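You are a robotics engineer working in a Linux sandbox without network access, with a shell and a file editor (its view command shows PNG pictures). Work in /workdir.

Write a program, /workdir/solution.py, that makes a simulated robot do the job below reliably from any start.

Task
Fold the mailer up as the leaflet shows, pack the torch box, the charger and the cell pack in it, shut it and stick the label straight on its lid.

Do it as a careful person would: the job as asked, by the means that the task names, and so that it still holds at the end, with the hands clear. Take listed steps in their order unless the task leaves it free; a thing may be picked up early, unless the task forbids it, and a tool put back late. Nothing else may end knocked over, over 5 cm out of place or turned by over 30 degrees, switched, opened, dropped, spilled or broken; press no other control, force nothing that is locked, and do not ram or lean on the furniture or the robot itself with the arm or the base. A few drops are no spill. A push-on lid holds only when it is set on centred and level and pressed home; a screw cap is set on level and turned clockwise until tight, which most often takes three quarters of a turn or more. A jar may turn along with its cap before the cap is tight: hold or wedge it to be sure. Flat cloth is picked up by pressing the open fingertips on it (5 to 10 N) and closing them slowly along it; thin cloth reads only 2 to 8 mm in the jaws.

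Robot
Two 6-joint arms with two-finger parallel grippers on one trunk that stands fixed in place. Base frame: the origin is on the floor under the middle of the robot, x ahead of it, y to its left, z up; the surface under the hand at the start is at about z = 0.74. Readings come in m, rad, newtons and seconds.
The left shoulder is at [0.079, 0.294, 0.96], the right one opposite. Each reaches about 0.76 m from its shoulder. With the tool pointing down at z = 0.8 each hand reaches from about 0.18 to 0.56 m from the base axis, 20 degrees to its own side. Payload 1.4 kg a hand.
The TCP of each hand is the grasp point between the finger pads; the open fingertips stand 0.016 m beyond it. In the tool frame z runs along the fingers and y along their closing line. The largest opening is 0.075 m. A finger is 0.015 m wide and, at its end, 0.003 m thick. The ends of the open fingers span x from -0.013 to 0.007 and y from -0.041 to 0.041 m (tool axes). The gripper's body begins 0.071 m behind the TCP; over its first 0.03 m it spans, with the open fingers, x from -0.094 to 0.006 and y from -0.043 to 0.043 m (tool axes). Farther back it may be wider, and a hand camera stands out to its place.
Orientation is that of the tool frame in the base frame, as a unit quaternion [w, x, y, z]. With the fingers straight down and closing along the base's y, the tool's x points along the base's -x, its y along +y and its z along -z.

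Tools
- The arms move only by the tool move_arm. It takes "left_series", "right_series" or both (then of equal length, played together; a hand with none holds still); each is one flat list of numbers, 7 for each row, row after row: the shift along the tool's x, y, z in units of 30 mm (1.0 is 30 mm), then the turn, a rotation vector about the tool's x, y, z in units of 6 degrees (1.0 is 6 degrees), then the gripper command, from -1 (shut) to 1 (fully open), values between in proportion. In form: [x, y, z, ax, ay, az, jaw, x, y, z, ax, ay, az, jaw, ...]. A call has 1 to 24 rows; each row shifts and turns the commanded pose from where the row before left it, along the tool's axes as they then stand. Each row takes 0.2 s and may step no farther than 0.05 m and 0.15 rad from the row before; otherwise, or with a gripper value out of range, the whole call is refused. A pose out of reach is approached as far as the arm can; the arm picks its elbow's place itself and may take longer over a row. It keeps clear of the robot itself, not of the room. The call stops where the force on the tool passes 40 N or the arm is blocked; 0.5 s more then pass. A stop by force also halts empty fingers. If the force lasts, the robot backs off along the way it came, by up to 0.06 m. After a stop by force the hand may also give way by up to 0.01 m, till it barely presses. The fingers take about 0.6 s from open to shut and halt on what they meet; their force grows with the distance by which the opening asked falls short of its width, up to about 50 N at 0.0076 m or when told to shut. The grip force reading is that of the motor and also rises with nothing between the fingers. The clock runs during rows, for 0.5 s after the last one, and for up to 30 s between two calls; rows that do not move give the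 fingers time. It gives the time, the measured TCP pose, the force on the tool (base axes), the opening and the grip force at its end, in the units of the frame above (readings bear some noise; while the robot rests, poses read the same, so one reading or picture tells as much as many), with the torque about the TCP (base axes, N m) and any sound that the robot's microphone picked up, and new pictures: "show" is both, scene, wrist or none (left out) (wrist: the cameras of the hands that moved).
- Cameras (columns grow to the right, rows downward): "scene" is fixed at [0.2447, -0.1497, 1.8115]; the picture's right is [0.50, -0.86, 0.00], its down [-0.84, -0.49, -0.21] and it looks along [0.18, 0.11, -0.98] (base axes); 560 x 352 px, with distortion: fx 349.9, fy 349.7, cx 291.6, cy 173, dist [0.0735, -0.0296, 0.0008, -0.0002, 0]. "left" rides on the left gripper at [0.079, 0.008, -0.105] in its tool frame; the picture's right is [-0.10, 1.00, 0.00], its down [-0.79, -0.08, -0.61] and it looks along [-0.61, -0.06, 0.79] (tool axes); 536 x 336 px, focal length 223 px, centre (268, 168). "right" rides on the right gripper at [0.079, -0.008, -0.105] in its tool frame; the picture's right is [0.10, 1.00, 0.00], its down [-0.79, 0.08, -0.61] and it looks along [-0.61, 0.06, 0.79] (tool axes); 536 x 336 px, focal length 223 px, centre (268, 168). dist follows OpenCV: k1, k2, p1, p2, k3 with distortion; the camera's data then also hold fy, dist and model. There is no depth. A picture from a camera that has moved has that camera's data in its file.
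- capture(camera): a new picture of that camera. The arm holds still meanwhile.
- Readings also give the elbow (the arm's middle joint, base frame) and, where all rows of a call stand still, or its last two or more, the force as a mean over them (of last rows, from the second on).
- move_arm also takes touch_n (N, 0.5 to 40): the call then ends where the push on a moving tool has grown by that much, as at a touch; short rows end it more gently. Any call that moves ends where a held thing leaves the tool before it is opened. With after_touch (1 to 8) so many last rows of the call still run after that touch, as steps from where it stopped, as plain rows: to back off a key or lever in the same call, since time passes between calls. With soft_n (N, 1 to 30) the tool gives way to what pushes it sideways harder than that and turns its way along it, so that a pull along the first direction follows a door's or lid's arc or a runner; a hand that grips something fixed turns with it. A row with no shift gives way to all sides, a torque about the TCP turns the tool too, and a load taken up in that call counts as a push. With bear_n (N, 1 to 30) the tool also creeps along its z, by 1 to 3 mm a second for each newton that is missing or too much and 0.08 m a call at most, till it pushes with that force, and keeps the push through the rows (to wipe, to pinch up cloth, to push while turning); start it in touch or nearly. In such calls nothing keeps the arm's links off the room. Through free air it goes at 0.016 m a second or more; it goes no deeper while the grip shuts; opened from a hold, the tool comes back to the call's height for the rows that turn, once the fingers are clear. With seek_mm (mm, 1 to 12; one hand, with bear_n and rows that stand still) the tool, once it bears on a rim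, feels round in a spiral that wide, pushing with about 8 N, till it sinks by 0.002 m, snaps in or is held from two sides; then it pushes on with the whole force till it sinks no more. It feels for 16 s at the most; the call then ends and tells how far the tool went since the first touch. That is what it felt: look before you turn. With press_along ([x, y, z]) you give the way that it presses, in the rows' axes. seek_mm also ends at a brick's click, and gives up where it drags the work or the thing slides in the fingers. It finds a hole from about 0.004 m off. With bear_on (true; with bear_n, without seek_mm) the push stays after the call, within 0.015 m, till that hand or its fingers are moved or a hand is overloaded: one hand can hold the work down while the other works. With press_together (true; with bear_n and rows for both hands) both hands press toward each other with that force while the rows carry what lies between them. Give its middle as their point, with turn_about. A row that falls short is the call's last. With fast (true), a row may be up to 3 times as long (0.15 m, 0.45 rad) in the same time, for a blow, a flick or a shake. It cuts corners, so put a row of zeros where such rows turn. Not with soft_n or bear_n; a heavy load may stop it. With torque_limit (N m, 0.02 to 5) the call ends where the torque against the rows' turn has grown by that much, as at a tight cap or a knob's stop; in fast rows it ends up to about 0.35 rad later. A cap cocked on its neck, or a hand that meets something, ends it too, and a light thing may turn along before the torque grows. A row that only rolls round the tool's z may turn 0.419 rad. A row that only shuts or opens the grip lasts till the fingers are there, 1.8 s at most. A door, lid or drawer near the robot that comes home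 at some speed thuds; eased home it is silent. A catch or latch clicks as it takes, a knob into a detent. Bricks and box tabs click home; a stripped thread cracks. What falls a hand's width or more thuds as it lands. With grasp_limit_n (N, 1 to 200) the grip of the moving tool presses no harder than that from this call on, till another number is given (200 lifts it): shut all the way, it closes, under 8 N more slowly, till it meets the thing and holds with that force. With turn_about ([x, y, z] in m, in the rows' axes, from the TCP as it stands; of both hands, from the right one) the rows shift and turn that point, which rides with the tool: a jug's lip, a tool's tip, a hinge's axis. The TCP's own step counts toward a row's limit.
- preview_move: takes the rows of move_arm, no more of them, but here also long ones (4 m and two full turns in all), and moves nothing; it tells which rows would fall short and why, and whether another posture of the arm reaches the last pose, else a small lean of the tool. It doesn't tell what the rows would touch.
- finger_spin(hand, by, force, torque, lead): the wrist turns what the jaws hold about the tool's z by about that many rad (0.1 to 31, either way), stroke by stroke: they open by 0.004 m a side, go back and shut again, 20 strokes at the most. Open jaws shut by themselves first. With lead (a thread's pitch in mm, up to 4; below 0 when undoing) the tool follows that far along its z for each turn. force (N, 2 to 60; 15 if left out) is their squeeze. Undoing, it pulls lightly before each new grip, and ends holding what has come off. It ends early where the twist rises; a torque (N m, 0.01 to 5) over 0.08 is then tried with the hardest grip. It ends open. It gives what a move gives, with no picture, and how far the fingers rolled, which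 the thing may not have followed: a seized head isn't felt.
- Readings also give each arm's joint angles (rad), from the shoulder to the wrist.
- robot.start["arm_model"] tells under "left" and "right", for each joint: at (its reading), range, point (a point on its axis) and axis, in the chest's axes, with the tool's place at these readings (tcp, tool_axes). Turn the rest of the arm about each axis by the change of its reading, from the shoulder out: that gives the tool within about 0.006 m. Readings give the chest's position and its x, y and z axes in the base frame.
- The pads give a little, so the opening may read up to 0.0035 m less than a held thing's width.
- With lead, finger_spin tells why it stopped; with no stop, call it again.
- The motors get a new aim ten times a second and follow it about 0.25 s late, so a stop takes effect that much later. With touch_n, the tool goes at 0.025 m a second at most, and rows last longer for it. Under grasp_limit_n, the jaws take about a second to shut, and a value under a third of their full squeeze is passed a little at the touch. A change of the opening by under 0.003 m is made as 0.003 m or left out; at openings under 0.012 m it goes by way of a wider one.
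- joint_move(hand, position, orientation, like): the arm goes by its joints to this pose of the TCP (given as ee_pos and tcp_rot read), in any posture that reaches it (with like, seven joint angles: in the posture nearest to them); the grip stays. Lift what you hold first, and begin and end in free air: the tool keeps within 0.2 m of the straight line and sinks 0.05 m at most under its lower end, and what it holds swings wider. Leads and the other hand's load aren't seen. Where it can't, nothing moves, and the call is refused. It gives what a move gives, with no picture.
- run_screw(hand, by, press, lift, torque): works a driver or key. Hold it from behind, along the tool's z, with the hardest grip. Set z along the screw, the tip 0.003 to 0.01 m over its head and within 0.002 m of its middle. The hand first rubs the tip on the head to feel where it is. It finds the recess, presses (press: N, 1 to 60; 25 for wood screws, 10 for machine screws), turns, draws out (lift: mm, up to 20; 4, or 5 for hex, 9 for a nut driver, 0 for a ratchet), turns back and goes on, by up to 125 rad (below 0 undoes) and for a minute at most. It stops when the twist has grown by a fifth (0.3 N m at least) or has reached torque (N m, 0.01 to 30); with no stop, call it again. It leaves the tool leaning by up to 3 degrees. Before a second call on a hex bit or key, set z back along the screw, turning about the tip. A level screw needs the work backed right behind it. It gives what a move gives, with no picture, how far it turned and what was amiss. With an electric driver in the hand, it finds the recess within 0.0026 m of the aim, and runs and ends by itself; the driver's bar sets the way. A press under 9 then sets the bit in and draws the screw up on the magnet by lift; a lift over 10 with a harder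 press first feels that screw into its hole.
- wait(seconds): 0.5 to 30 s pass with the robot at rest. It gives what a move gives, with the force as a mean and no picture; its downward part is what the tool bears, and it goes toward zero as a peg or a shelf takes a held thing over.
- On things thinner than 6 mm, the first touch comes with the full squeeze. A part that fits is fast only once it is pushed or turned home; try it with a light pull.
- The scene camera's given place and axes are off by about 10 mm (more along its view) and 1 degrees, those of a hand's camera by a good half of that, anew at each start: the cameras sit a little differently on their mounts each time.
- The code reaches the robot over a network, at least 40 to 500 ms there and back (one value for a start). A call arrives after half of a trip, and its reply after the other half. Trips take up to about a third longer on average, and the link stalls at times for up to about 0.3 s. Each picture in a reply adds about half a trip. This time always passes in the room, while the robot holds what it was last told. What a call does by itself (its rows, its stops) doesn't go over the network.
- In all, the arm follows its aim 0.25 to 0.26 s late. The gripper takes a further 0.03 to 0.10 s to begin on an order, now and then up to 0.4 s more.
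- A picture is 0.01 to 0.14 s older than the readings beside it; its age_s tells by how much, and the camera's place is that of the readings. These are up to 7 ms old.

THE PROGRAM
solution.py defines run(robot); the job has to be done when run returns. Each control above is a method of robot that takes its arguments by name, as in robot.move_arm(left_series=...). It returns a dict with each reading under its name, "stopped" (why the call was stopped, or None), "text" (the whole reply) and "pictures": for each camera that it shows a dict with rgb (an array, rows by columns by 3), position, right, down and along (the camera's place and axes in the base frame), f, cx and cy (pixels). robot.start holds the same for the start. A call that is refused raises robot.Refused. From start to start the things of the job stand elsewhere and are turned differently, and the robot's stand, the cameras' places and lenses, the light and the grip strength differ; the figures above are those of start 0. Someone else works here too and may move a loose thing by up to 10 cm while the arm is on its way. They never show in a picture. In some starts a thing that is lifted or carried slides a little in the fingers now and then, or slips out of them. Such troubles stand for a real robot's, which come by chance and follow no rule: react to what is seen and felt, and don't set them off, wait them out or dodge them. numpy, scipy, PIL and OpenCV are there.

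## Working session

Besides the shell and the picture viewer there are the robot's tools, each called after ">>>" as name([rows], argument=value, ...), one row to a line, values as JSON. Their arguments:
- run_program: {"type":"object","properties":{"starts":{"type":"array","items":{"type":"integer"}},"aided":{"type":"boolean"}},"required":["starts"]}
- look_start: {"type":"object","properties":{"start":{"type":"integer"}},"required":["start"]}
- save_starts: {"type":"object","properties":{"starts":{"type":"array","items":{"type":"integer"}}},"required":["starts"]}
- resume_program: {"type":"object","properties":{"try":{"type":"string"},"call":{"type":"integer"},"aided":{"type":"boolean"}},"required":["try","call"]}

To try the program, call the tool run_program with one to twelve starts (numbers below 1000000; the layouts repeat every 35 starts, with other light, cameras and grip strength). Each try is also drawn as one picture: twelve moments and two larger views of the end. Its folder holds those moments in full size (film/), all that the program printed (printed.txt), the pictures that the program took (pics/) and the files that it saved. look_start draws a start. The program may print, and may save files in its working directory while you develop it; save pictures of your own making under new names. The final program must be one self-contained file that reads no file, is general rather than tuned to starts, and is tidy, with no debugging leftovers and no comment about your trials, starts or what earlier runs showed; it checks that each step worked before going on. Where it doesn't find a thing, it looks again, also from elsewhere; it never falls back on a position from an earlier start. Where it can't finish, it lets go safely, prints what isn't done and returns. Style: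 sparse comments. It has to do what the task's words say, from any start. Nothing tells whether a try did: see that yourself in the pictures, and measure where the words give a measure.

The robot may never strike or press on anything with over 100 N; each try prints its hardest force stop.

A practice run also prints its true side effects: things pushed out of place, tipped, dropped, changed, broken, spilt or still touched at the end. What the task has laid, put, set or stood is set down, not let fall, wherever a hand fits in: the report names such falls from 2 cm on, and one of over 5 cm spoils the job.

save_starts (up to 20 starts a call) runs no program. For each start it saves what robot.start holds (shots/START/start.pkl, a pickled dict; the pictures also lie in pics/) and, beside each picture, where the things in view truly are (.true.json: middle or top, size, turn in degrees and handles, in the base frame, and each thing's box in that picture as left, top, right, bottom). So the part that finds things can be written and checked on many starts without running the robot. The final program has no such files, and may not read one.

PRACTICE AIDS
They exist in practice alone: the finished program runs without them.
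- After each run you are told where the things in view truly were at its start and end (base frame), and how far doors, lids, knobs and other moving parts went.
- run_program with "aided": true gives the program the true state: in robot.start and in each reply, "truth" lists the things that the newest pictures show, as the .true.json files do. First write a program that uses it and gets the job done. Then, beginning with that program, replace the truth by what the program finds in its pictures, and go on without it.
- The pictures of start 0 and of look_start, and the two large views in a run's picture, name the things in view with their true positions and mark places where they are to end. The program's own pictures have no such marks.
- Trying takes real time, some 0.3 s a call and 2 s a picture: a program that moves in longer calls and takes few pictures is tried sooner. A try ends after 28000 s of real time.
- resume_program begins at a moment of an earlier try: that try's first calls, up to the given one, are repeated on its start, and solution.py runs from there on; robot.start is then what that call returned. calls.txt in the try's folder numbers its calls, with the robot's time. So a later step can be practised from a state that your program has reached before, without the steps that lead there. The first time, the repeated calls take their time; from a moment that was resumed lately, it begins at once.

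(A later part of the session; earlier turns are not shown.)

```bash
cd /workdir && ls && cat b.sh && wc -l lib.py card.py see.py world.py eyes.py hands.py sites.py job.py job2.py devh.py && cat devh.py
```

```text
b.sh
cal1.py
cal2.py
calibs.py
cam.py
card.py
clr.py
crop.py
dev.py
devh.py
dk.py
dry.py
dry2.py
dry3.py
eyes.py
final.py
geo.py
hands.py
hs.sh
job.py
job2.py
layouts.pkl
lg.sh
lib.py
lidp.py
lk.py
ll.sh
m1.py
m2.py
m3.py
m4.py
m5.py
m6.py
m7.py
m8.py
m9.py
mh.py
mh2.py
mk.sh
mont.py
old
opt1.py
opt2.py
opt3.py
outl.py
pb.py
pe.py
pics
poses.pkl
pr.sh
px.py
rec.py
res.py
resume.py
runs
see.py
shots
sites.py
solution.py
start0
stats.py
t1.py
t2.py
t3.py
t4.py
t5.py
ti.py
tp.py
tp2.py
tp3.py
v
world.py
xl.py
#!/bin/bash
# b.sh main.py : builds the dev solution, with cached calibrations
python - <<'P'
import glob,pickle,base64,zlib
C={}
for f in sorted(glob.glob('runs/*/calib.pkl')):
    try: k,v=pickle.load(open(f,'rb')); C[k]=v
    except Exception: pass
open('calibs.py','w').write('\nCALIBS = pickle.loads(zlib.decompress(base64.b64decode(%r)))\n'%base64.b64encode(zlib.compress(pickle.dumps(C))))
P
./mk.sh lib.py card.py see.py world.py eyes.py hands.py sites.py job.py job2.py devh.py calibs.py "$@"
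   296 lib.py
    69 card.py
   303 see.py
    98 world.py
   259 eyes.py
   207 hands.py
   172 sites.py
   451 job.py
   389 job2.py
   134 devh.py
  2378 total


import pickle, time as _time, base64, zlib, traceback
np.set_printoptions(precision=4, suppress=True, linewidth=170)
SHORT={'left inner wall':'Li','left wall top':'Lt','left outer wall':'Lo','right inner wall':'Ri','right wall top':'Rt','right outer wall':'Ro','front wall':'F','back wall':'B','lid':'lid','tuck flap':'tuck','left front ear':'eLF','right front ear':'eRF','left back ear':'eLB','right back ear':'eRB','left lid wing':'wL','right lid wing':'wR'}
RESUME = None
BUDGET = 1400
LOG = open('log.txt', 'w', buffering=1)
REC = open('looks.pkl', 'wb')
class Spy:
    def __init__(s, robot):
        s.r, s.n, s.Refused, s.start, s.truth, s.known, s.time = robot, 0, robot.Refused, robot.start, {}, {}, 0
        s.keep(robot.start)
    def keep(s, r):
        if 'truth' in r:
            s.truth = {t['name']: t for t in (r['truth']['things'] if isinstance(r['truth'], dict) else r['truth'])}
            s.known.update(s.truth)
        s.time = r.get('time', s.time)
        t = [l for l in r['text'].split('\n') if any(k in l for k in ('stopped', 'reach', 'sound', 'heard', 'short by'))]
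        if t: print('   ! #%d' % s.n, ' / '.join(t).replace('out of reach, approached as far as the arm can', '')[:200], file=LOG)
        return r
    def __getattr__(s, name):
        def call(**k):
            s.n += 1
            if s.time > BUDGET: raise Done('budget')
            return s.keep(getattr(s.r, name)(**k))
        return call
def true_state(j, known=False):
    t = j.robot.known if known else j.robot.truth
    m = t.get('mailer')
    angle = {v: t['mailer ' + k]['now'] for k, v in SHORT.items() if 'mailer ' + k in t}
    if not m: return None, angle
    angle['floor'] = m['tilt']
    return flat(*m['centre'][:2], rad(m['yaw'])) @ frame(-EY * 0.0615 * (1 - np.cos(rad(m['tilt'])))), angle
def true_thing(j, name):
    t = j.robot.known.get('label' if name == 'feeder' else name)
    return t and flat(*t['centre'][:2], rad(t['yaw'])) @ frame(EY * 0.0235 * (name == 'feeder'))
def fmt(a):
    if isinstance(a, (float, np.floating)): return '%.4g' % a
    if isinstance(a, np.ndarray) and a.shape == (4, 4): return '(%.0f %.0f %.0f)' % (*a[:2, 3] * 1000, deg(heading(a)))
    if isinstance(a, np.ndarray): return '[' + ' '.join('%.3g' % v for v in a.ravel()) + ']'
    return str(a)
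def say(j, *a, quiet=False):
    if quiet: return print(*map(fmt, a[1:]), end='; ', file=LOG)
    out = []
    for h in HANDS:
        if h in [x for x in a if isinstance(x, str)] and j.M is not None:
            out.append('tip %.0f %.0f %.0f' % tuple(apply(inv(j.M) @ j.pose(h), TIP) * 1000) + ' F %.0f %.0f %.0f' % tuple(j.M[:3, :3].T @ j.force(h)) + ' w%.1f' % (j.width(h) * 1000))
    M, angle = true_state(j)
    s = ' '.join('%s=%.0f' % kv for kv in angle.items() if abs(kv[1]) > 1.5)
    if s == getattr(say, 'last', None): s = '='
    else: say.last = s
    print('#%d' % j.robot.n, *[fmt(x)[:1] if isinstance(x, str) and x in HANDS else fmt(x) for x in a], *out, '|', s, fmt(M) if M is not None else '', file=LOG)
Rig.say = say
def record(j, kind, cameras, **more):
    shots = []
    for c in cameras:
        p = j.picture(c); got = []
        keep = Shot.__init__
        Shot.__init__ = lambda self, picture, *a: got.extend(a)
        j.shot(c); Shot.__init__ = keep
        shots.append((c, {**p, 'rgb': cv2.imencode('.png', np.asarray(p['rgb']))[1]}, *got))
    pickle.dump(dict(kind=kind, call=j.robot.n, shots=shots, truth=dict(j.robot.truth), known=dict(j.robot.known), M=j.M, angle=dict(j.angle), things=dict(j.things), poses={h: j.pose(h) for h in HANDS}, **more), REC); REC.flush()
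Rig.record = record
def checkpoint(j, name):
    state = {k: v for k, v in vars(j).items() if k not in ('robot', 'last', 'pictures')}
    pickle.dump((name, j.robot.n, state, j.robot.known), open('ck_%s.pkl' % name, 'wb'))
    print('== %s #%d t=%.0f real=%.0f cpu=%.0f' % (name, j.robot.n, j.robot.time, _time.time() - T0, _time.process_time()), file=LOG)
T0 = _time.time()

TRUE_LOOK = True
CALIBS = {}
def start_key(j): return tuple(np.round(np.r_[j.robot.start['pictures']['scene']['position'], j.robot.start['left_ee_pos'][:2]], 2).tolist())
def recall(j):
    j.key, j.gauge = start_key(j), None
    if j.key in CALIBS:
        j.flaws, j.tweak = CALIBS[j.key]; j.cmd = {h: j.pose(h) for h in HANDS}; j.find_blank()
        return True
def gauge(j):
    if getattr(j, 'gauge', None) is None:
        M = true_state(j, True)[0]
        j.gauge = np.eye(4) if M is None else j.M @ inv(M)
        pickle.dump((j.key, (j.flaws, j.tweak)), open('calib.pkl', 'wb'))
    return j.gauge
def off(j, name, P):
    Q = true_thing(j, name)
    if Q is None: return ''
    D = inv(gauge(j) @ Q) @ P
    return 'off %.0f %.0f %.0f' % (*D[:2, 3] * 1000, (deg(heading(D)) + 90) % 180 - 90)
def true_place(j, name):
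    M, P = true_state(j, True)[0], true_thing(j, name)
    return '' if M is None or P is None else fmt(inv(M) @ P) + ' z%.0f' % (j.robot.known[name]['centre'][2] * 1000 - 740)
def judge(j, fit, lead, n):
    M, angle = true_state(j)
    text = 'q%.2f' % fit.quality + (' lead %.0f/%d' % (lead, n) if n > 1 else '')
    if M is not None:
        D = inv(gauge(j) @ M) @ j.M
        text += ' dM %.0f %.0f %.1f' % (*D[:2, 3] * 1000, deg(heading(D)))
    text += ''.join(' %s%+.0f' % (k, j.angle[k] - v) for k, v in angle.items() if abs(j.angle[k] - v) > 4)
    print('   look #%d' % j.robot.n, text, file=LOG)
    if TRUE_LOOK:
        fixed = [k for k, v in angle.items() if abs(j.angle[k] - v) > 18]
        if M is not None and spread(gauge(j) @ M, j.M) > 0.012: j.M, fit.quality = gauge(j) @ M, 1; fixed.append('M')
        j.angle.update({k: angle[k] for k in fixed if k in angle})
        if fixed: print('   OVERRIDE', *fixed, file=LOG)
STOP_AT = None
class Done(BaseException): pass
def mark(j, name):
    j.say(name); checkpoint(j, name)
    if name == STOP_AT: raise Done(name)
for _f in (recall, off, true_place, judge, mark): setattr(Rig, _f.__name__, _f)
def guarded(work):
    try: work()
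    except Done: pass
    except Exception as e:
        print(traceback.format_exc(limit=-3), file=LOG); print('ENDED', repr(e))
def resumed(robot):
    cks = [pickle.loads(zlib.decompress(base64.b64decode(r))) for r in RESUME]
    where = robot.capture(camera='scene')['pictures']['scene']['position']
    name, n, state, known = min(cks, key=lambda c: norm(np.array(c[2]['key'][:3]) - where)); n += 1
    j = Job.__new__(Job); vars(j).update(state); j.robot = Spy(robot); j.robot.n = n; j.robot.known = {**known, **j.robot.known}; j.note(robot.start)
    return j
def label_state(j):
    t, M = j.robot.known.get('label', {}), true_state(j, True)[0]
    if not t: return ''
    c = apply(gauge(j), t['centre'])
    return 'label in tool %s on box %s tilt %s z %s feeder %s' % (fmt(apply(inv(j.pose('right')), c) * 1000), fmt(inv(M) @ flat(*t['centre'][:2], rad(t['yaw']))), t['tilt'], t['foot_top_z'], j.robot.known.get('label feeder', {}).get('centre'))
Rig.label_state = label_state
def hinge_z(j):
    t = j.robot.truth.get('mailer back wall'); m = j.robot.truth.get('mailer')
    P = inv(j.M) @ j.pose('right')
    return 'lean %.0f' % deg(np.arctan2(P[1, 2], -P[2, 2])) + (' floorz %.0f' % (m['foot_top_z'][1] * 1000 - 743) if m else '')
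Rig.hinge_z = hinge_z
Rig.variant = (6, 3, 40)
```

```bash
cd /workdir && cat job2.py
```

```text
    def fetch(self):
        """Brings the open box back to where it is packed and shut."""
        self.until('take hold of the box', lambda: self.holder == L, lambda: self.hold_front(L))
        self.carry('packing')
        self.let_go(L, 0.034)
        for hand in HANDS:
            self.stand_off(hand)
        self.look()

    def in_box(self, T, height):
        return (np.abs(apply(inv(self.M), T[:3, 3])) < [0.08, 0.05, height]).all()

    def lower_in(self, hand, T, shove):
        """Lowers the held item to T (the hand's pose in the mailer's frame) and slides it in from the right by `shove`."""
        above = lambda: frame(self.M[:3, 0] * shove + EZ * 0.08) @ self.M @ T
        self.approach(**{hand: lambda: (above(), 0)})
        self.settle(hand, above())
        self.go(hand, raised(self.cmd[hand], -0.068), step=0.015)
        if shove:
            self.go(hand, frame(-self.M[:3, 0] * shove) @ self.cmd[hand], step=0.008)
        self.go(hand, raised(self.cmd[hand], -0.015), step=0.005, rest=1)
        self.say('put', hand)  #d
        if not self.in_box(self.pose(hand), 0.055):
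            self.go(hand, raised(self.pose(hand), 0.03), step=0.015)

    def pack(self, name, u, shove):
        """Sets an item on the mailer's floor at u."""
        if spread(self.M, self.sites['packing']) > 0.045:
            self.fetch()
        if self.in_box(self.find(name), 0.01):
            self.packed.append(name)
            return
        margin, hand, G = self.best_grasp(name, [self.things[name]], grasps((35, 30, 40)))
        if margin < 0.002:
            self.park(name, card_balls(self.M, self.angle) + [0, 0, 0, 0.03])
            _, hand, G = self.best_grasp(name, [self.things[name]], grasps((35, 30, 40)))
        held = self.pick(hand, name, G)
        if held is None:
            return
        place = flat(u, 0.005, np.pi * (G[1, 0] > 0), 0.003)
        try:
            self.lift(hand)
            self.until(f'get the {name} into the box', lambda: self.in_box(self.pose(hand), 0.055), lambda: self.lower_in(hand, place @ held, shove))
            self.release(hand, name, self.M @ place, 0.085)
            self.record('packed', CAMERAS, name=name)  #d
            self.say('at', self.true_place(name))  #d
            self.packed.append(name)
        except Slipped:
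            self.lose(hand, name)
        self.stand_off(hand)

    def riding(self, panel, G, **angles):
        """The pose G, given for the upright lid, carried along with `panel`."""
        return self.M @ fold({**self.angle, **angles})[panel] @ inv(fold({'B': 90})[panel]) @ inv(self.M) @ G

    def grip_edge(self, hand, panel, G, jaw):
        """Takes a panel of the standing lid from above, with fingers that never lean toward the robot."""
        def pose(rise=0):
            T = self.riding(panel, G)
            back = max(0.03 - T[:3, 2] @ self.M[:3, 1], 0)
            return about(apply(T, TIP), self.M[:3, 0] * back) @ T @ frame(-EZ * rise)
        self.travel(hand, pose(0.055), jaw)
        self.look(**{name: (self.angle[name], 6) for name in ('lid', panel)})
        self.go(hand, [pose(0.05), pose()], step=0.02)
        self.go(hand, (pose(), 0), rest=6, grasp_limit_n=32)
        self.say('grip', hand)  #d
        if not self.holds(hand, 0.003, 0.002):
            self.let_go(hand, jaw, 0.055)
            self.look(**{name: (self.angle[name], 12) for name in ('lid', panel)})
            return False
        return True

    def bend_wing(self, hand):
        """Gives a wing a first bend, by its top edge."""
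        name, G = 'w' + hand[0].upper(), lambda: self.at(hand, -124, 61.5, 146, (0, 30, 0))
        pose = lambda wing, rise=0: self.riding(name, G(), B=90, lid=0, **{name: wing}) @ frame(-EZ * rise)
        if self.grip_edge(hand, name, G(), 0.05):
            self.go(hand, [pose(w) for w in (35, 50, 70, 85, 102, 80, 55) if self.reach(hand, pose(w)) > 0.003], step=0.012)
            self.say('bent', hand)  #d
            self.go(hand, [(pose(*a), 0.025) for a in ((55,), (54,), (53,), (52, 0.06))], step=0.02)
            self.follow()
            self.look(lid=(0, 6), **{name: (47, 10)})
            self.say('wing')  #d

    def pinch_wing(self, hand):
        """Sweeps a wing in from the side and pinches it against the lid, so that it stays square to it."""
        def pose(wing, r, behind, force=0, jaw=None):
            jaw = r * np.sin(rad(wing)) + behind + 3 if jaw is None else jaw
            p = self.on_panel('lid', -92 - r * np.cos(rad(wing)), 195, -behind)
            return self.at(hand, *p, (0, 57, self.angle['B'] + self.angle['lid'] - 90), max(jaw, 6) / 2, (force, 0, 0)), jaw / 1000

        def sweep(*way, **options):
            brace = [self.bracing(level, EX * SIDE[hand] * 0.6 * a[3]) for a in way]
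            self.insist(**{hand: [pose(*a) for a in way], self.holder: brace}, **options)
            self.say(way[-1][0], hand)  #d
        level = self.cmd[self.holder]
        self.travel(hand, *pose(14, 62, 10))
        sweep((25, 38, 10, 0), (50, 36, 10, 1), (70, 38, 9, 3), step=0.008)
        sweep((90, 42, 8, 4), (115, 44, 5, 4), step=0.008)
        sweep((135, 44, 2, 3), step=0.008)
        sweep((150, 40, 0, 2), (165, 37, 0, 1), (175, 36, 0, 0, 0), step=0.002, rest=4, grasp_limit_n=30)
        self.insist(**{hand: [pose(*a) for a in ((160, 38, 2), (135, 44, 6), (100, 42, 9), (70, 45, 10), (35, 66, 12))]}, step=0.008)
        self.follow()
        self.look(lid=(self.angle['lid'], 6), **{'w' + hand[0].upper(): (88, 8)})
        self.say('wing')  #d

    def backstop(self, u=-45, v=68, z=35):
        return self.at(R, u, v, z, (90, 4 + (v - 68) / 2, -38))

    def back_up(self):
        """Sets a finger behind the back wall."""
        if not self.backed:
            self.travel(R, self.backstop(-75, 90, 45), 0)
            self.go(R, [self.backstop(v=78), self.backstop()], step=0.015)
            self.backed = True

    def back_off(self):
        if self.backed:
            self.go(R, [self.backstop(v=82), self.backstop(-90, 90, 70)], step=0.02)
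            self.backed = False

    def bend_tuck(self):
        """Bends the tuck flap forward by its edge, and the lid back under it."""
        G = lambda: self.at(L, -10, 61.5, 214, (0, 47, 0))
        grasp = lambda turn, lid, rise=0: self.riding('tuck', G(), B=90, lid=lid, tuck=turn - lid) @ frame(-EZ * rise)
        if not self.grip_edge(L, 'tuck', G(), 0.06):
            return
        level, way = self.cmd[R], [(40, -13, 2), (55, -20, 3), (68, -26, 3.5), (77, -30, 3.5), (85, -32, 3.5)]
        way = [(self.pushing(L, grasp(*a), self.M[:3, 1] * force), force) for *a, force in way if self.reach(L, grasp(*a)) > 0.004]
        self.insist(left=[T for T, _ in way], right=[self.bracing(level, EY * 0.6 * force) for _, force in way], step=0.012)
        self.say('turned', len(way), L)  #d
        self.insist(left=[grasp(66, -15), grasp(62, 2)], right=level, step=0.012)
        self.go(L, [(grasp(62, 2), 0.03)] * 2 + [grasp(60, 2, 0.055)], step=0.02)
        self.follow()
        self.look(lid=(0, 8), tuck=(58, 10))
        self.mark('tuck')  #d

    def astride(self, lid, depth, jaw, behind=0, tilt=0, force=0, along=0):
        """The left hand over the lid's edge; its rear finger lies `depth` mm down the lid."""
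        p = self.on_panel('lid', 6, 244 - depth, -behind, B=90, lid=lid)
        return self.at(L, *p, (0, 59, lid - tilt), max(jaw, 6) / 2, (0, along * 0.3, -force - along)), jaw / 1000

    def vee(self, lid, force):
        return self.astride(lid, 45, 50, 0, 28, force)

    def take_lid(self):
        """Folds the tuck flap over until flap and lid lie between the fingers; true if they do."""
        _, v, z = self.on_panel('tuck', 0, 282, 0, tuck=min(self.angle['tuck'], 70))
        front = lambda v, z: self.at(L, 8, v, z, (8, 60, -24), -29)
        self.travel(L, front(v, z + 28), 0.058)
        self.go(L, [front(v, z + 8), front(min(v - 3, 14), 192)], step=0.008)
        self.say('landed', L)  #d
        self.go(L, self.astride(17, 17, 56, 0, 40, 1), step=0.008, rest=1)
        self.say('behind', L)  #d
        for way in ([(25, 54, 37, 2.5), (33, 52, 33, 4)], [(40, 50, 30, 4.5)]):
            self.insist(left=[self.astride(16, depth, jaw, 0, tilt, along=force) for depth, jaw, tilt, force in way], step=0.006)
            self.say(way[-1][0], L)  #d
        for force in (3, 4.5, 6, 7.5):
            self.insist(left=self.vee(14, force), step=0.005, rest=1)
            _, ahead, high = apply(inv(self.M) @ self.pose(L), TIP) - apply(inv(self.M) @ self.vee(14, 0)[0], TIP)
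            self.say('vee', ahead, high, L)  #d
            if high < 0.006:
                break
        return abs(ahead) < 0.02 and high < 0.014

    def shut_lid(self):
        """Holds lid and tuck flap between the fingers, and brings them down into the box."""
        self.let_go(R, 0.026)
        self.back_up()
        self.say('backed', R)  #d
        if not self.take_lid():
            self.insist(left=[self.vee(12, 0), self.astride(10, 30, 70, 10, 22), self.astride(6, -70, 70, 15, 10)], step=0.015)
            self.look(shift=12, lid=(8, 8), tuck=(60, 15))
            return
        for way in ([(20, 3), (28, 4), (40, 4)], [(54, 4), (68, 5)]):
            self.insist(left=[self.vee(*a) for a in way], step=0.01)
            self.say('lowered', way[-1][0], L)  #d
        for jaw, tilt in ((52, 39), (54, 50), (60, 60), (72, 66)):
            self.insist(left=self.astride(71, 48, jaw, 0, tilt, 6), step=0.006)
        self.say('tilted', L)  #d
        self.press_lid()

    def press_lid(self, force=16):
        self.go(L, [self.astride(90, 48, 72, 0, 85, f) for f in (6, force)], step=0.008, rest=3)
        self.say('pressed', L)  #d
        self.go(L, [self.astride(90, 48, 72, 10, 85), self.astride(90, 48, 72, 70, 85)], step=0.015)
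        self.look(lid=(88, 8), tuck=(92, 3), wL=(90, 2), wR=(90, 2))
        self.say('shut')  #d

    def lid_step(self):
        if self.angle['lid'] > 60:
            self.travel(L, *self.astride(self.angle['lid'], 48, 72, 30, self.angle['lid'] - 5))
            return self.press_lid(22)
        hand = R if self.angle['wR'] < 80 else L
        wing = self.angle['w' + hand[0].upper()]
        self.back_off()
        self.steady(OTHER[hand], -27, 40, 47)
        self.carry('packing')
        if wing < 32:
            self.bend_wing(hand)
        elif wing < 80:
            self.pinch_wing(hand)
        elif self.angle['tuck'] < 48:
            self.bend_tuck()
        else:
            self.shut_lid()

    def label_grip(self, P, style, bend, pitch, jaw=0, back=0):
        """The pose whose lower finger lies under a near corner of a label at P, turned up by `bend`."""
        corner, lean = style
        b, p, turn = rad(bend), rad(pitch), ori(90 - 90 * corner, lean, corner * (90 - pitch))
        tip = vec(30 * corner, -16 - 31.7 * np.cos(b), 31.7 * np.sin(b)) + (16 - back) * vec(0, np.cos(p), -np.sin(p))
        return P @ frame((tip + jaw / 2 * vec(0, np.sin(p), np.cos(p))) / 1000 - turn @ TIP, turn), jaw / 1000

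    def label_place(self, style):
        return self.M @ frame([0.015 if style[0] < 0 else 0, 0.002, 0.0645])

    def laying(self, style, slope, rise=0, back=0):
        """The held label slopes down to its far edge, which lies on the lid."""
        P = self.label_place(style)
        tilt = about(apply(P, [0, 0.0475, 0]), -P[:3, 0] * rad(slope))
        return raised(tilt @ self.label_grip(P, style, 22 - slope, 22 - slope, 0, back)[0], rise / 1000)

    def label_ways(self):
        """For each style of grip: the margin with which it takes the label, its pitch, and how far it can turn the label up."""
        P = self.things['feeder'] @ LABEL_ON_FEEDER

        def ease(style, pitch, top):
            way = [(-14, pitch, 45, 70), (-14, pitch, 45), (pitch, pitch, 0), (top, top, 0), (top, top, 0, 50)]
            margin = min(0.03, *(self.reach(R, self.label_grip(P, style, *a)[0]) for a in way))
            return margin - 1e-4 * (abs(style[1] - 10) + abs(pitch - 35) + 4 * (88 - top) + 10 * style[0] + 10)
        styles = [(corner, lean) for corner in (-1, 1) for lean in range(-20, 35, 10)]
        return {s: max((ease(s, p, t), p, t) for p in (25, 35, 45, 55, 65, 72) for t in (88, 80, 72)) for s in styles}

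    def label_margins(self, ways):
        """A function that tells each style's margin for a place of the box."""
        poses = {s: [inv(self.M) @ self.laying(s, *a) for a in ((22, 40), (2, 6, 30))] for s in sorted(ways, key=ways.get)[-7:]}
        return lambda M: {s: min(ways[s][0], *(self.reach(R, M @ T) for T in some)) + 0.1 * ways[s][0] for s, some in poses.items()}

    def peel(self, P):
        """Draws the gripped edge up and back over the label, rocking it, until the label gives; true if it does."""
        T = self.cmd[R]
        pose = lambda ahead, up, roll: frame(P[:3, :3] @ [0, ahead, up]) @ about(apply(T, TIP), P[:3, 1] * rad(roll)) @ T
        for ahead, up in ((0.012, 0.014), (0.022, 0.02), (0.032, 0.025), (0.04, 0.03)):
            way = [pose(0, 0.005, 0), pose(ahead / 2, up / 2, 8), pose(ahead, up, -8), pose(ahead, up, 0)]
            self.insist(right=[U for U in way if self.reach(R, U) > 0.002] or [pose(0, up, 0)], step=0.004, turn=0.06, rest=2)
            risen = (apply(self.pose(R), TIP) - apply(T, TIP))[2]
            self.say('peel', up, risen, self.force(R), self.label_state())  #d
            if up > 0.015 and risen > up - 0.007:
                self.insist(right=[pose(0.012, 0.045, 0), pose(0, 0.07, 0), pose(0, 0.1, 0)], step=0.006)
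                return True
        self.insist(right=[T, (T, 0.02), T, T @ frame(-EZ * 0.05)], step=0.006)
        return False

    def take_label(self):
        """Takes the label's free edge between the fingers and peels it off the feeder; gives the style of grip, or None."""
        label = lambda: self.things['feeder'] @ LABEL_ON_FEEDER
        self.find('feeder')
        ways = self.label_ways()
        margins = self.label_margins(ways)(self.M)
        style = max(margins, key=margins.get)
        _, pitch, top = ways[style]
        self.say('label', style, pitch, top, margins[style])  #d
        at = lambda *a: self.label_grip(label(), style, *a)
        jaw = min(18 + 16 * np.tan(rad(pitch)) + 12 / np.cos(rad(pitch)), 75)
        if not self.hover(R, 'feeder', at(-14, pitch, jaw)[0], jaw / 1000):
            return None
        self.go(R, at(-14, pitch, jaw, 30), step=0.015)
        self.settle(R, at(-14, pitch, jaw, 30)[0])
        off = self.cmd[R] @ inv(at(-14, pitch, jaw, 30)[0])
        shifted = lambda *way: [(off @ T, w) for T, w in (at(*a) for a in way)]
        self.go(R, shifted((-14, pitch, jaw)), step=0.01, rest=1)
        self.say('under', apply(inv(label()) @ self.pose(R), TIP) * 1000, apply(inv(label()) @ at(-14, pitch, jaw)[0], TIP) * 1000, self.label_state())  #d
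        self.go(R, shifted(*[(b, pitch, jaw) for b in np.linspace(0, pitch, 4)]), step=0.005, rest=1)
        self.go(R, shifted(*[(pitch, pitch, w) for w in np.linspace(jaw, 0, 7)]), step=0.005, rest=3, grasp_limit_n=200)
        self.go(R, shifted(*[(p, p) for p in np.linspace(pitch, top, 5)]), step=0.005, rest=1)
        self.say('gripped', self.width(R), self.label_state())  #d
        return style if self.peel(label()) else None

    def see_label(self, P):
        """The shift and turn, from P, of the label that the scene picture shows over the lid; None if it shows none."""
        shot, step = self.shot('scene'), 0.0015
        px = shot.project(apply(P, np.dstack([*np.mgrid[-55:56, -55:56] * step, np.zeros((111, 111))])))
        table = np.median(self.plan_view(shot, shot.light)[self.bare])
        white = np.clip(5 * (shot.light / table - 1.05), 0, 1) * np.clip(2 - 8 * np.abs(shot.hue), 0, 1) * (1 - shot.hidden)
        votes, offers = shot.sample(white - np.clip(6 * shot.hue - 0.8, 0, 1) * (1 - shot.hidden), px, 0), []
        for yaw in rad(np.arange(-24, 25)):
            mask = np.zeros((89, 89), np.uint8)
            square = (SHAPE['label'][[0, 1, 3, 2]] @ rot(EZ * yaw).T)[:, 1::-1] / step + 44
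            cv2.fillConvexPoly(mask, np.int32(16 * square), 255, cv2.LINE_AA, 4)
            _, score, _, (j, i) = cv2.minMaxLoc(cv2.matchTemplate(votes, np.float32(mask), cv2.TM_CCORR))
            offers.append((score / mask.sum(), (i - 11) * step, (j - 11) * step, yaw))
        score, *place = max(offers)
        self.record('label', CAMERAS, P=P)  #d
        self.say('seen', score, flat(*place), self.label_state())  #d
        return flat(*place, 0) if score > 0.25 else None

    def lay_label(self, style):
        """Lays the label on from its far edge, pins it with the other hand, lets go and presses it down all over."""
        def press(u, v, z, force=0):
            u, v, _ = apply(inv(self.M) @ self.label_place(style), [u / 1000, v / 1000, 0]) * 1000
            return self.at(L, u, v, z, (90, 5, -28), 0, (0, 0, -force))
        flat_grip = self.label_grip(np.eye(4), style, 0, 0)[0]
        self.load[R] = placed(inv(flat_grip), vec(*[[u, v, 0, 0.008] for u in (-0.045, 0, 0.045) for v in (-0.045, 0, 0.045)]))
        self.approach(left=lambda: (self.at(L, -140, -40, 200, (0, 30, 0)), 0), right=lambda: (self.laying(style, 22, 40), 0))
        self.settle(R, self.laying(style, 22, 40))
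        off, P = self.cmd[R] @ inv(self.laying(style, 22, 40)), self.label_place(style)
        slip = self.see_label(self.pose(R) @ inv(flat_grip) @ about(-EY * 0.03, -EX * SAG))
        self.load[R] = NOTHING
        if slip is None and self.spot('feeder', ['scene'], 0.14) is not None:
            return
        if slip is not None and (norm(slip[:2, 3]) > 0.005 or abs(heading(slip)) > 0.05):
            off = off @ P @ inv(slip) @ inv(P)
        self.go(R, off @ self.laying(style, 22, 15), step=0.01)
        self.go(R, [off @ self.laying(style, a) for a in (22, 15, 8, 2)], step=0.004, rest=2)
        self.say(self.label_state())  #d
        self.travel(L, press(-25, 28, 100))
        self.go(L, [press(-25, 28, 75), press(-25, 28, 64), press(-25, 28, 64, 10)], step=0.008, rest=2)
        self.go(R, (off @ self.laying(style, 2, 6), 0.014), rest=3)
        self.go(R, [off @ self.laying(style, 2, *a) for a in ((3, 31), (45, 33))], step=0.006)
        self.go(L, [press(-25, 28, 64), press(-25, 28, 80)], step=0.01)
        self.stand_off(R)
        self.say(self.label_state())  #d
        for u, v in ((0, 32), (32, 32), (32, 0), (0, 0), (-32, 0), (-32, -32), (0, -32), (32, -32)):
            self.go(L, [press(u, v, 80), press(u, v, 64), press(u, v, 64, 10), press(u, v, 64, 10), press(u, v, 64), press(u, v, 80)], step=0.012)
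        self.stand_off(L)
        self.look()
        self.stuck_at = self.see_label(self.label_place(style))

    def label_step(self):
        style = self.take_label()
        if style:
            self.lay_label(style)

    def prepare(self):
        self.survey()
        self.mark('survey')  #d
        margins = self.label_margins(self.label_ways())
        self.plan(lambda M: max(margins(M).values()))
        self.mark('parked')  #d

    def fill(self):
        self.fetch()
        self.packed = []
        for name, u, shove in (('torch box', -0.036, 0), ('charger', -0.01, 0.025), ('cell pack', 0.037, 0)):
            self.until('pack the ' + name, lambda: name in self.packed, lambda: self.pack(name, u, shove), 6)
        self.mark('packed')  #d

    def shut(self):
        self.until('shut the lid', lambda: self.angle['lid'] > 84, self.lid_step, 14)
        self.back_off()
        self.stand_off(L)
        self.mark('shut')  #d

    def stick(self):
        self.until('stick the label on', lambda: self.stuck_at is not None, self.label_step, 5)
        self.mark('label')  #d
        if abs(heading(self.stuck_at)) > rad(10):
            raise Stuck('the label sticks askew')

    def clear_off(self):
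        """Sets down what is carried, lets go of the mailer and takes the hands away."""
        for hand in HANDS:
            try:
                if self.girth[hand]:
                    self.set_down(hand, *self.taken)
                self.load[hand] = NOTHING
                if spread(self.pose(hand), aside(hand)) > 0.03:
                    self.let_go(hand, max(self.width(hand), 0.03))
                    self.stand_off(hand)
            except (Stuck, Slipped, self.robot.Refused):
                print(f'The {hand} hand may not be clear.')


def run(robot):
    job = Job(robot)
    job.robot = Spy(robot)  #d
    steps = [('find the things', job.prepare), ('fold up the mailer', job.erect), ('pack the three items', job.fill),
             ('shut the lid', job.shut), ('stick the label straight on', job.stick)]
    for k, (_, step) in enumerate(steps):
        try:
            step()
        except Done: return print('budget')  #d
        except Exception as trouble:
            print(traceback.format_exc(limit=-3), file=LOG)  #d
            print(f'Stopped: {trouble}. Not done:', '; '.join(what for what, _ in steps[k:]))
            break
    job.clear_off()
```

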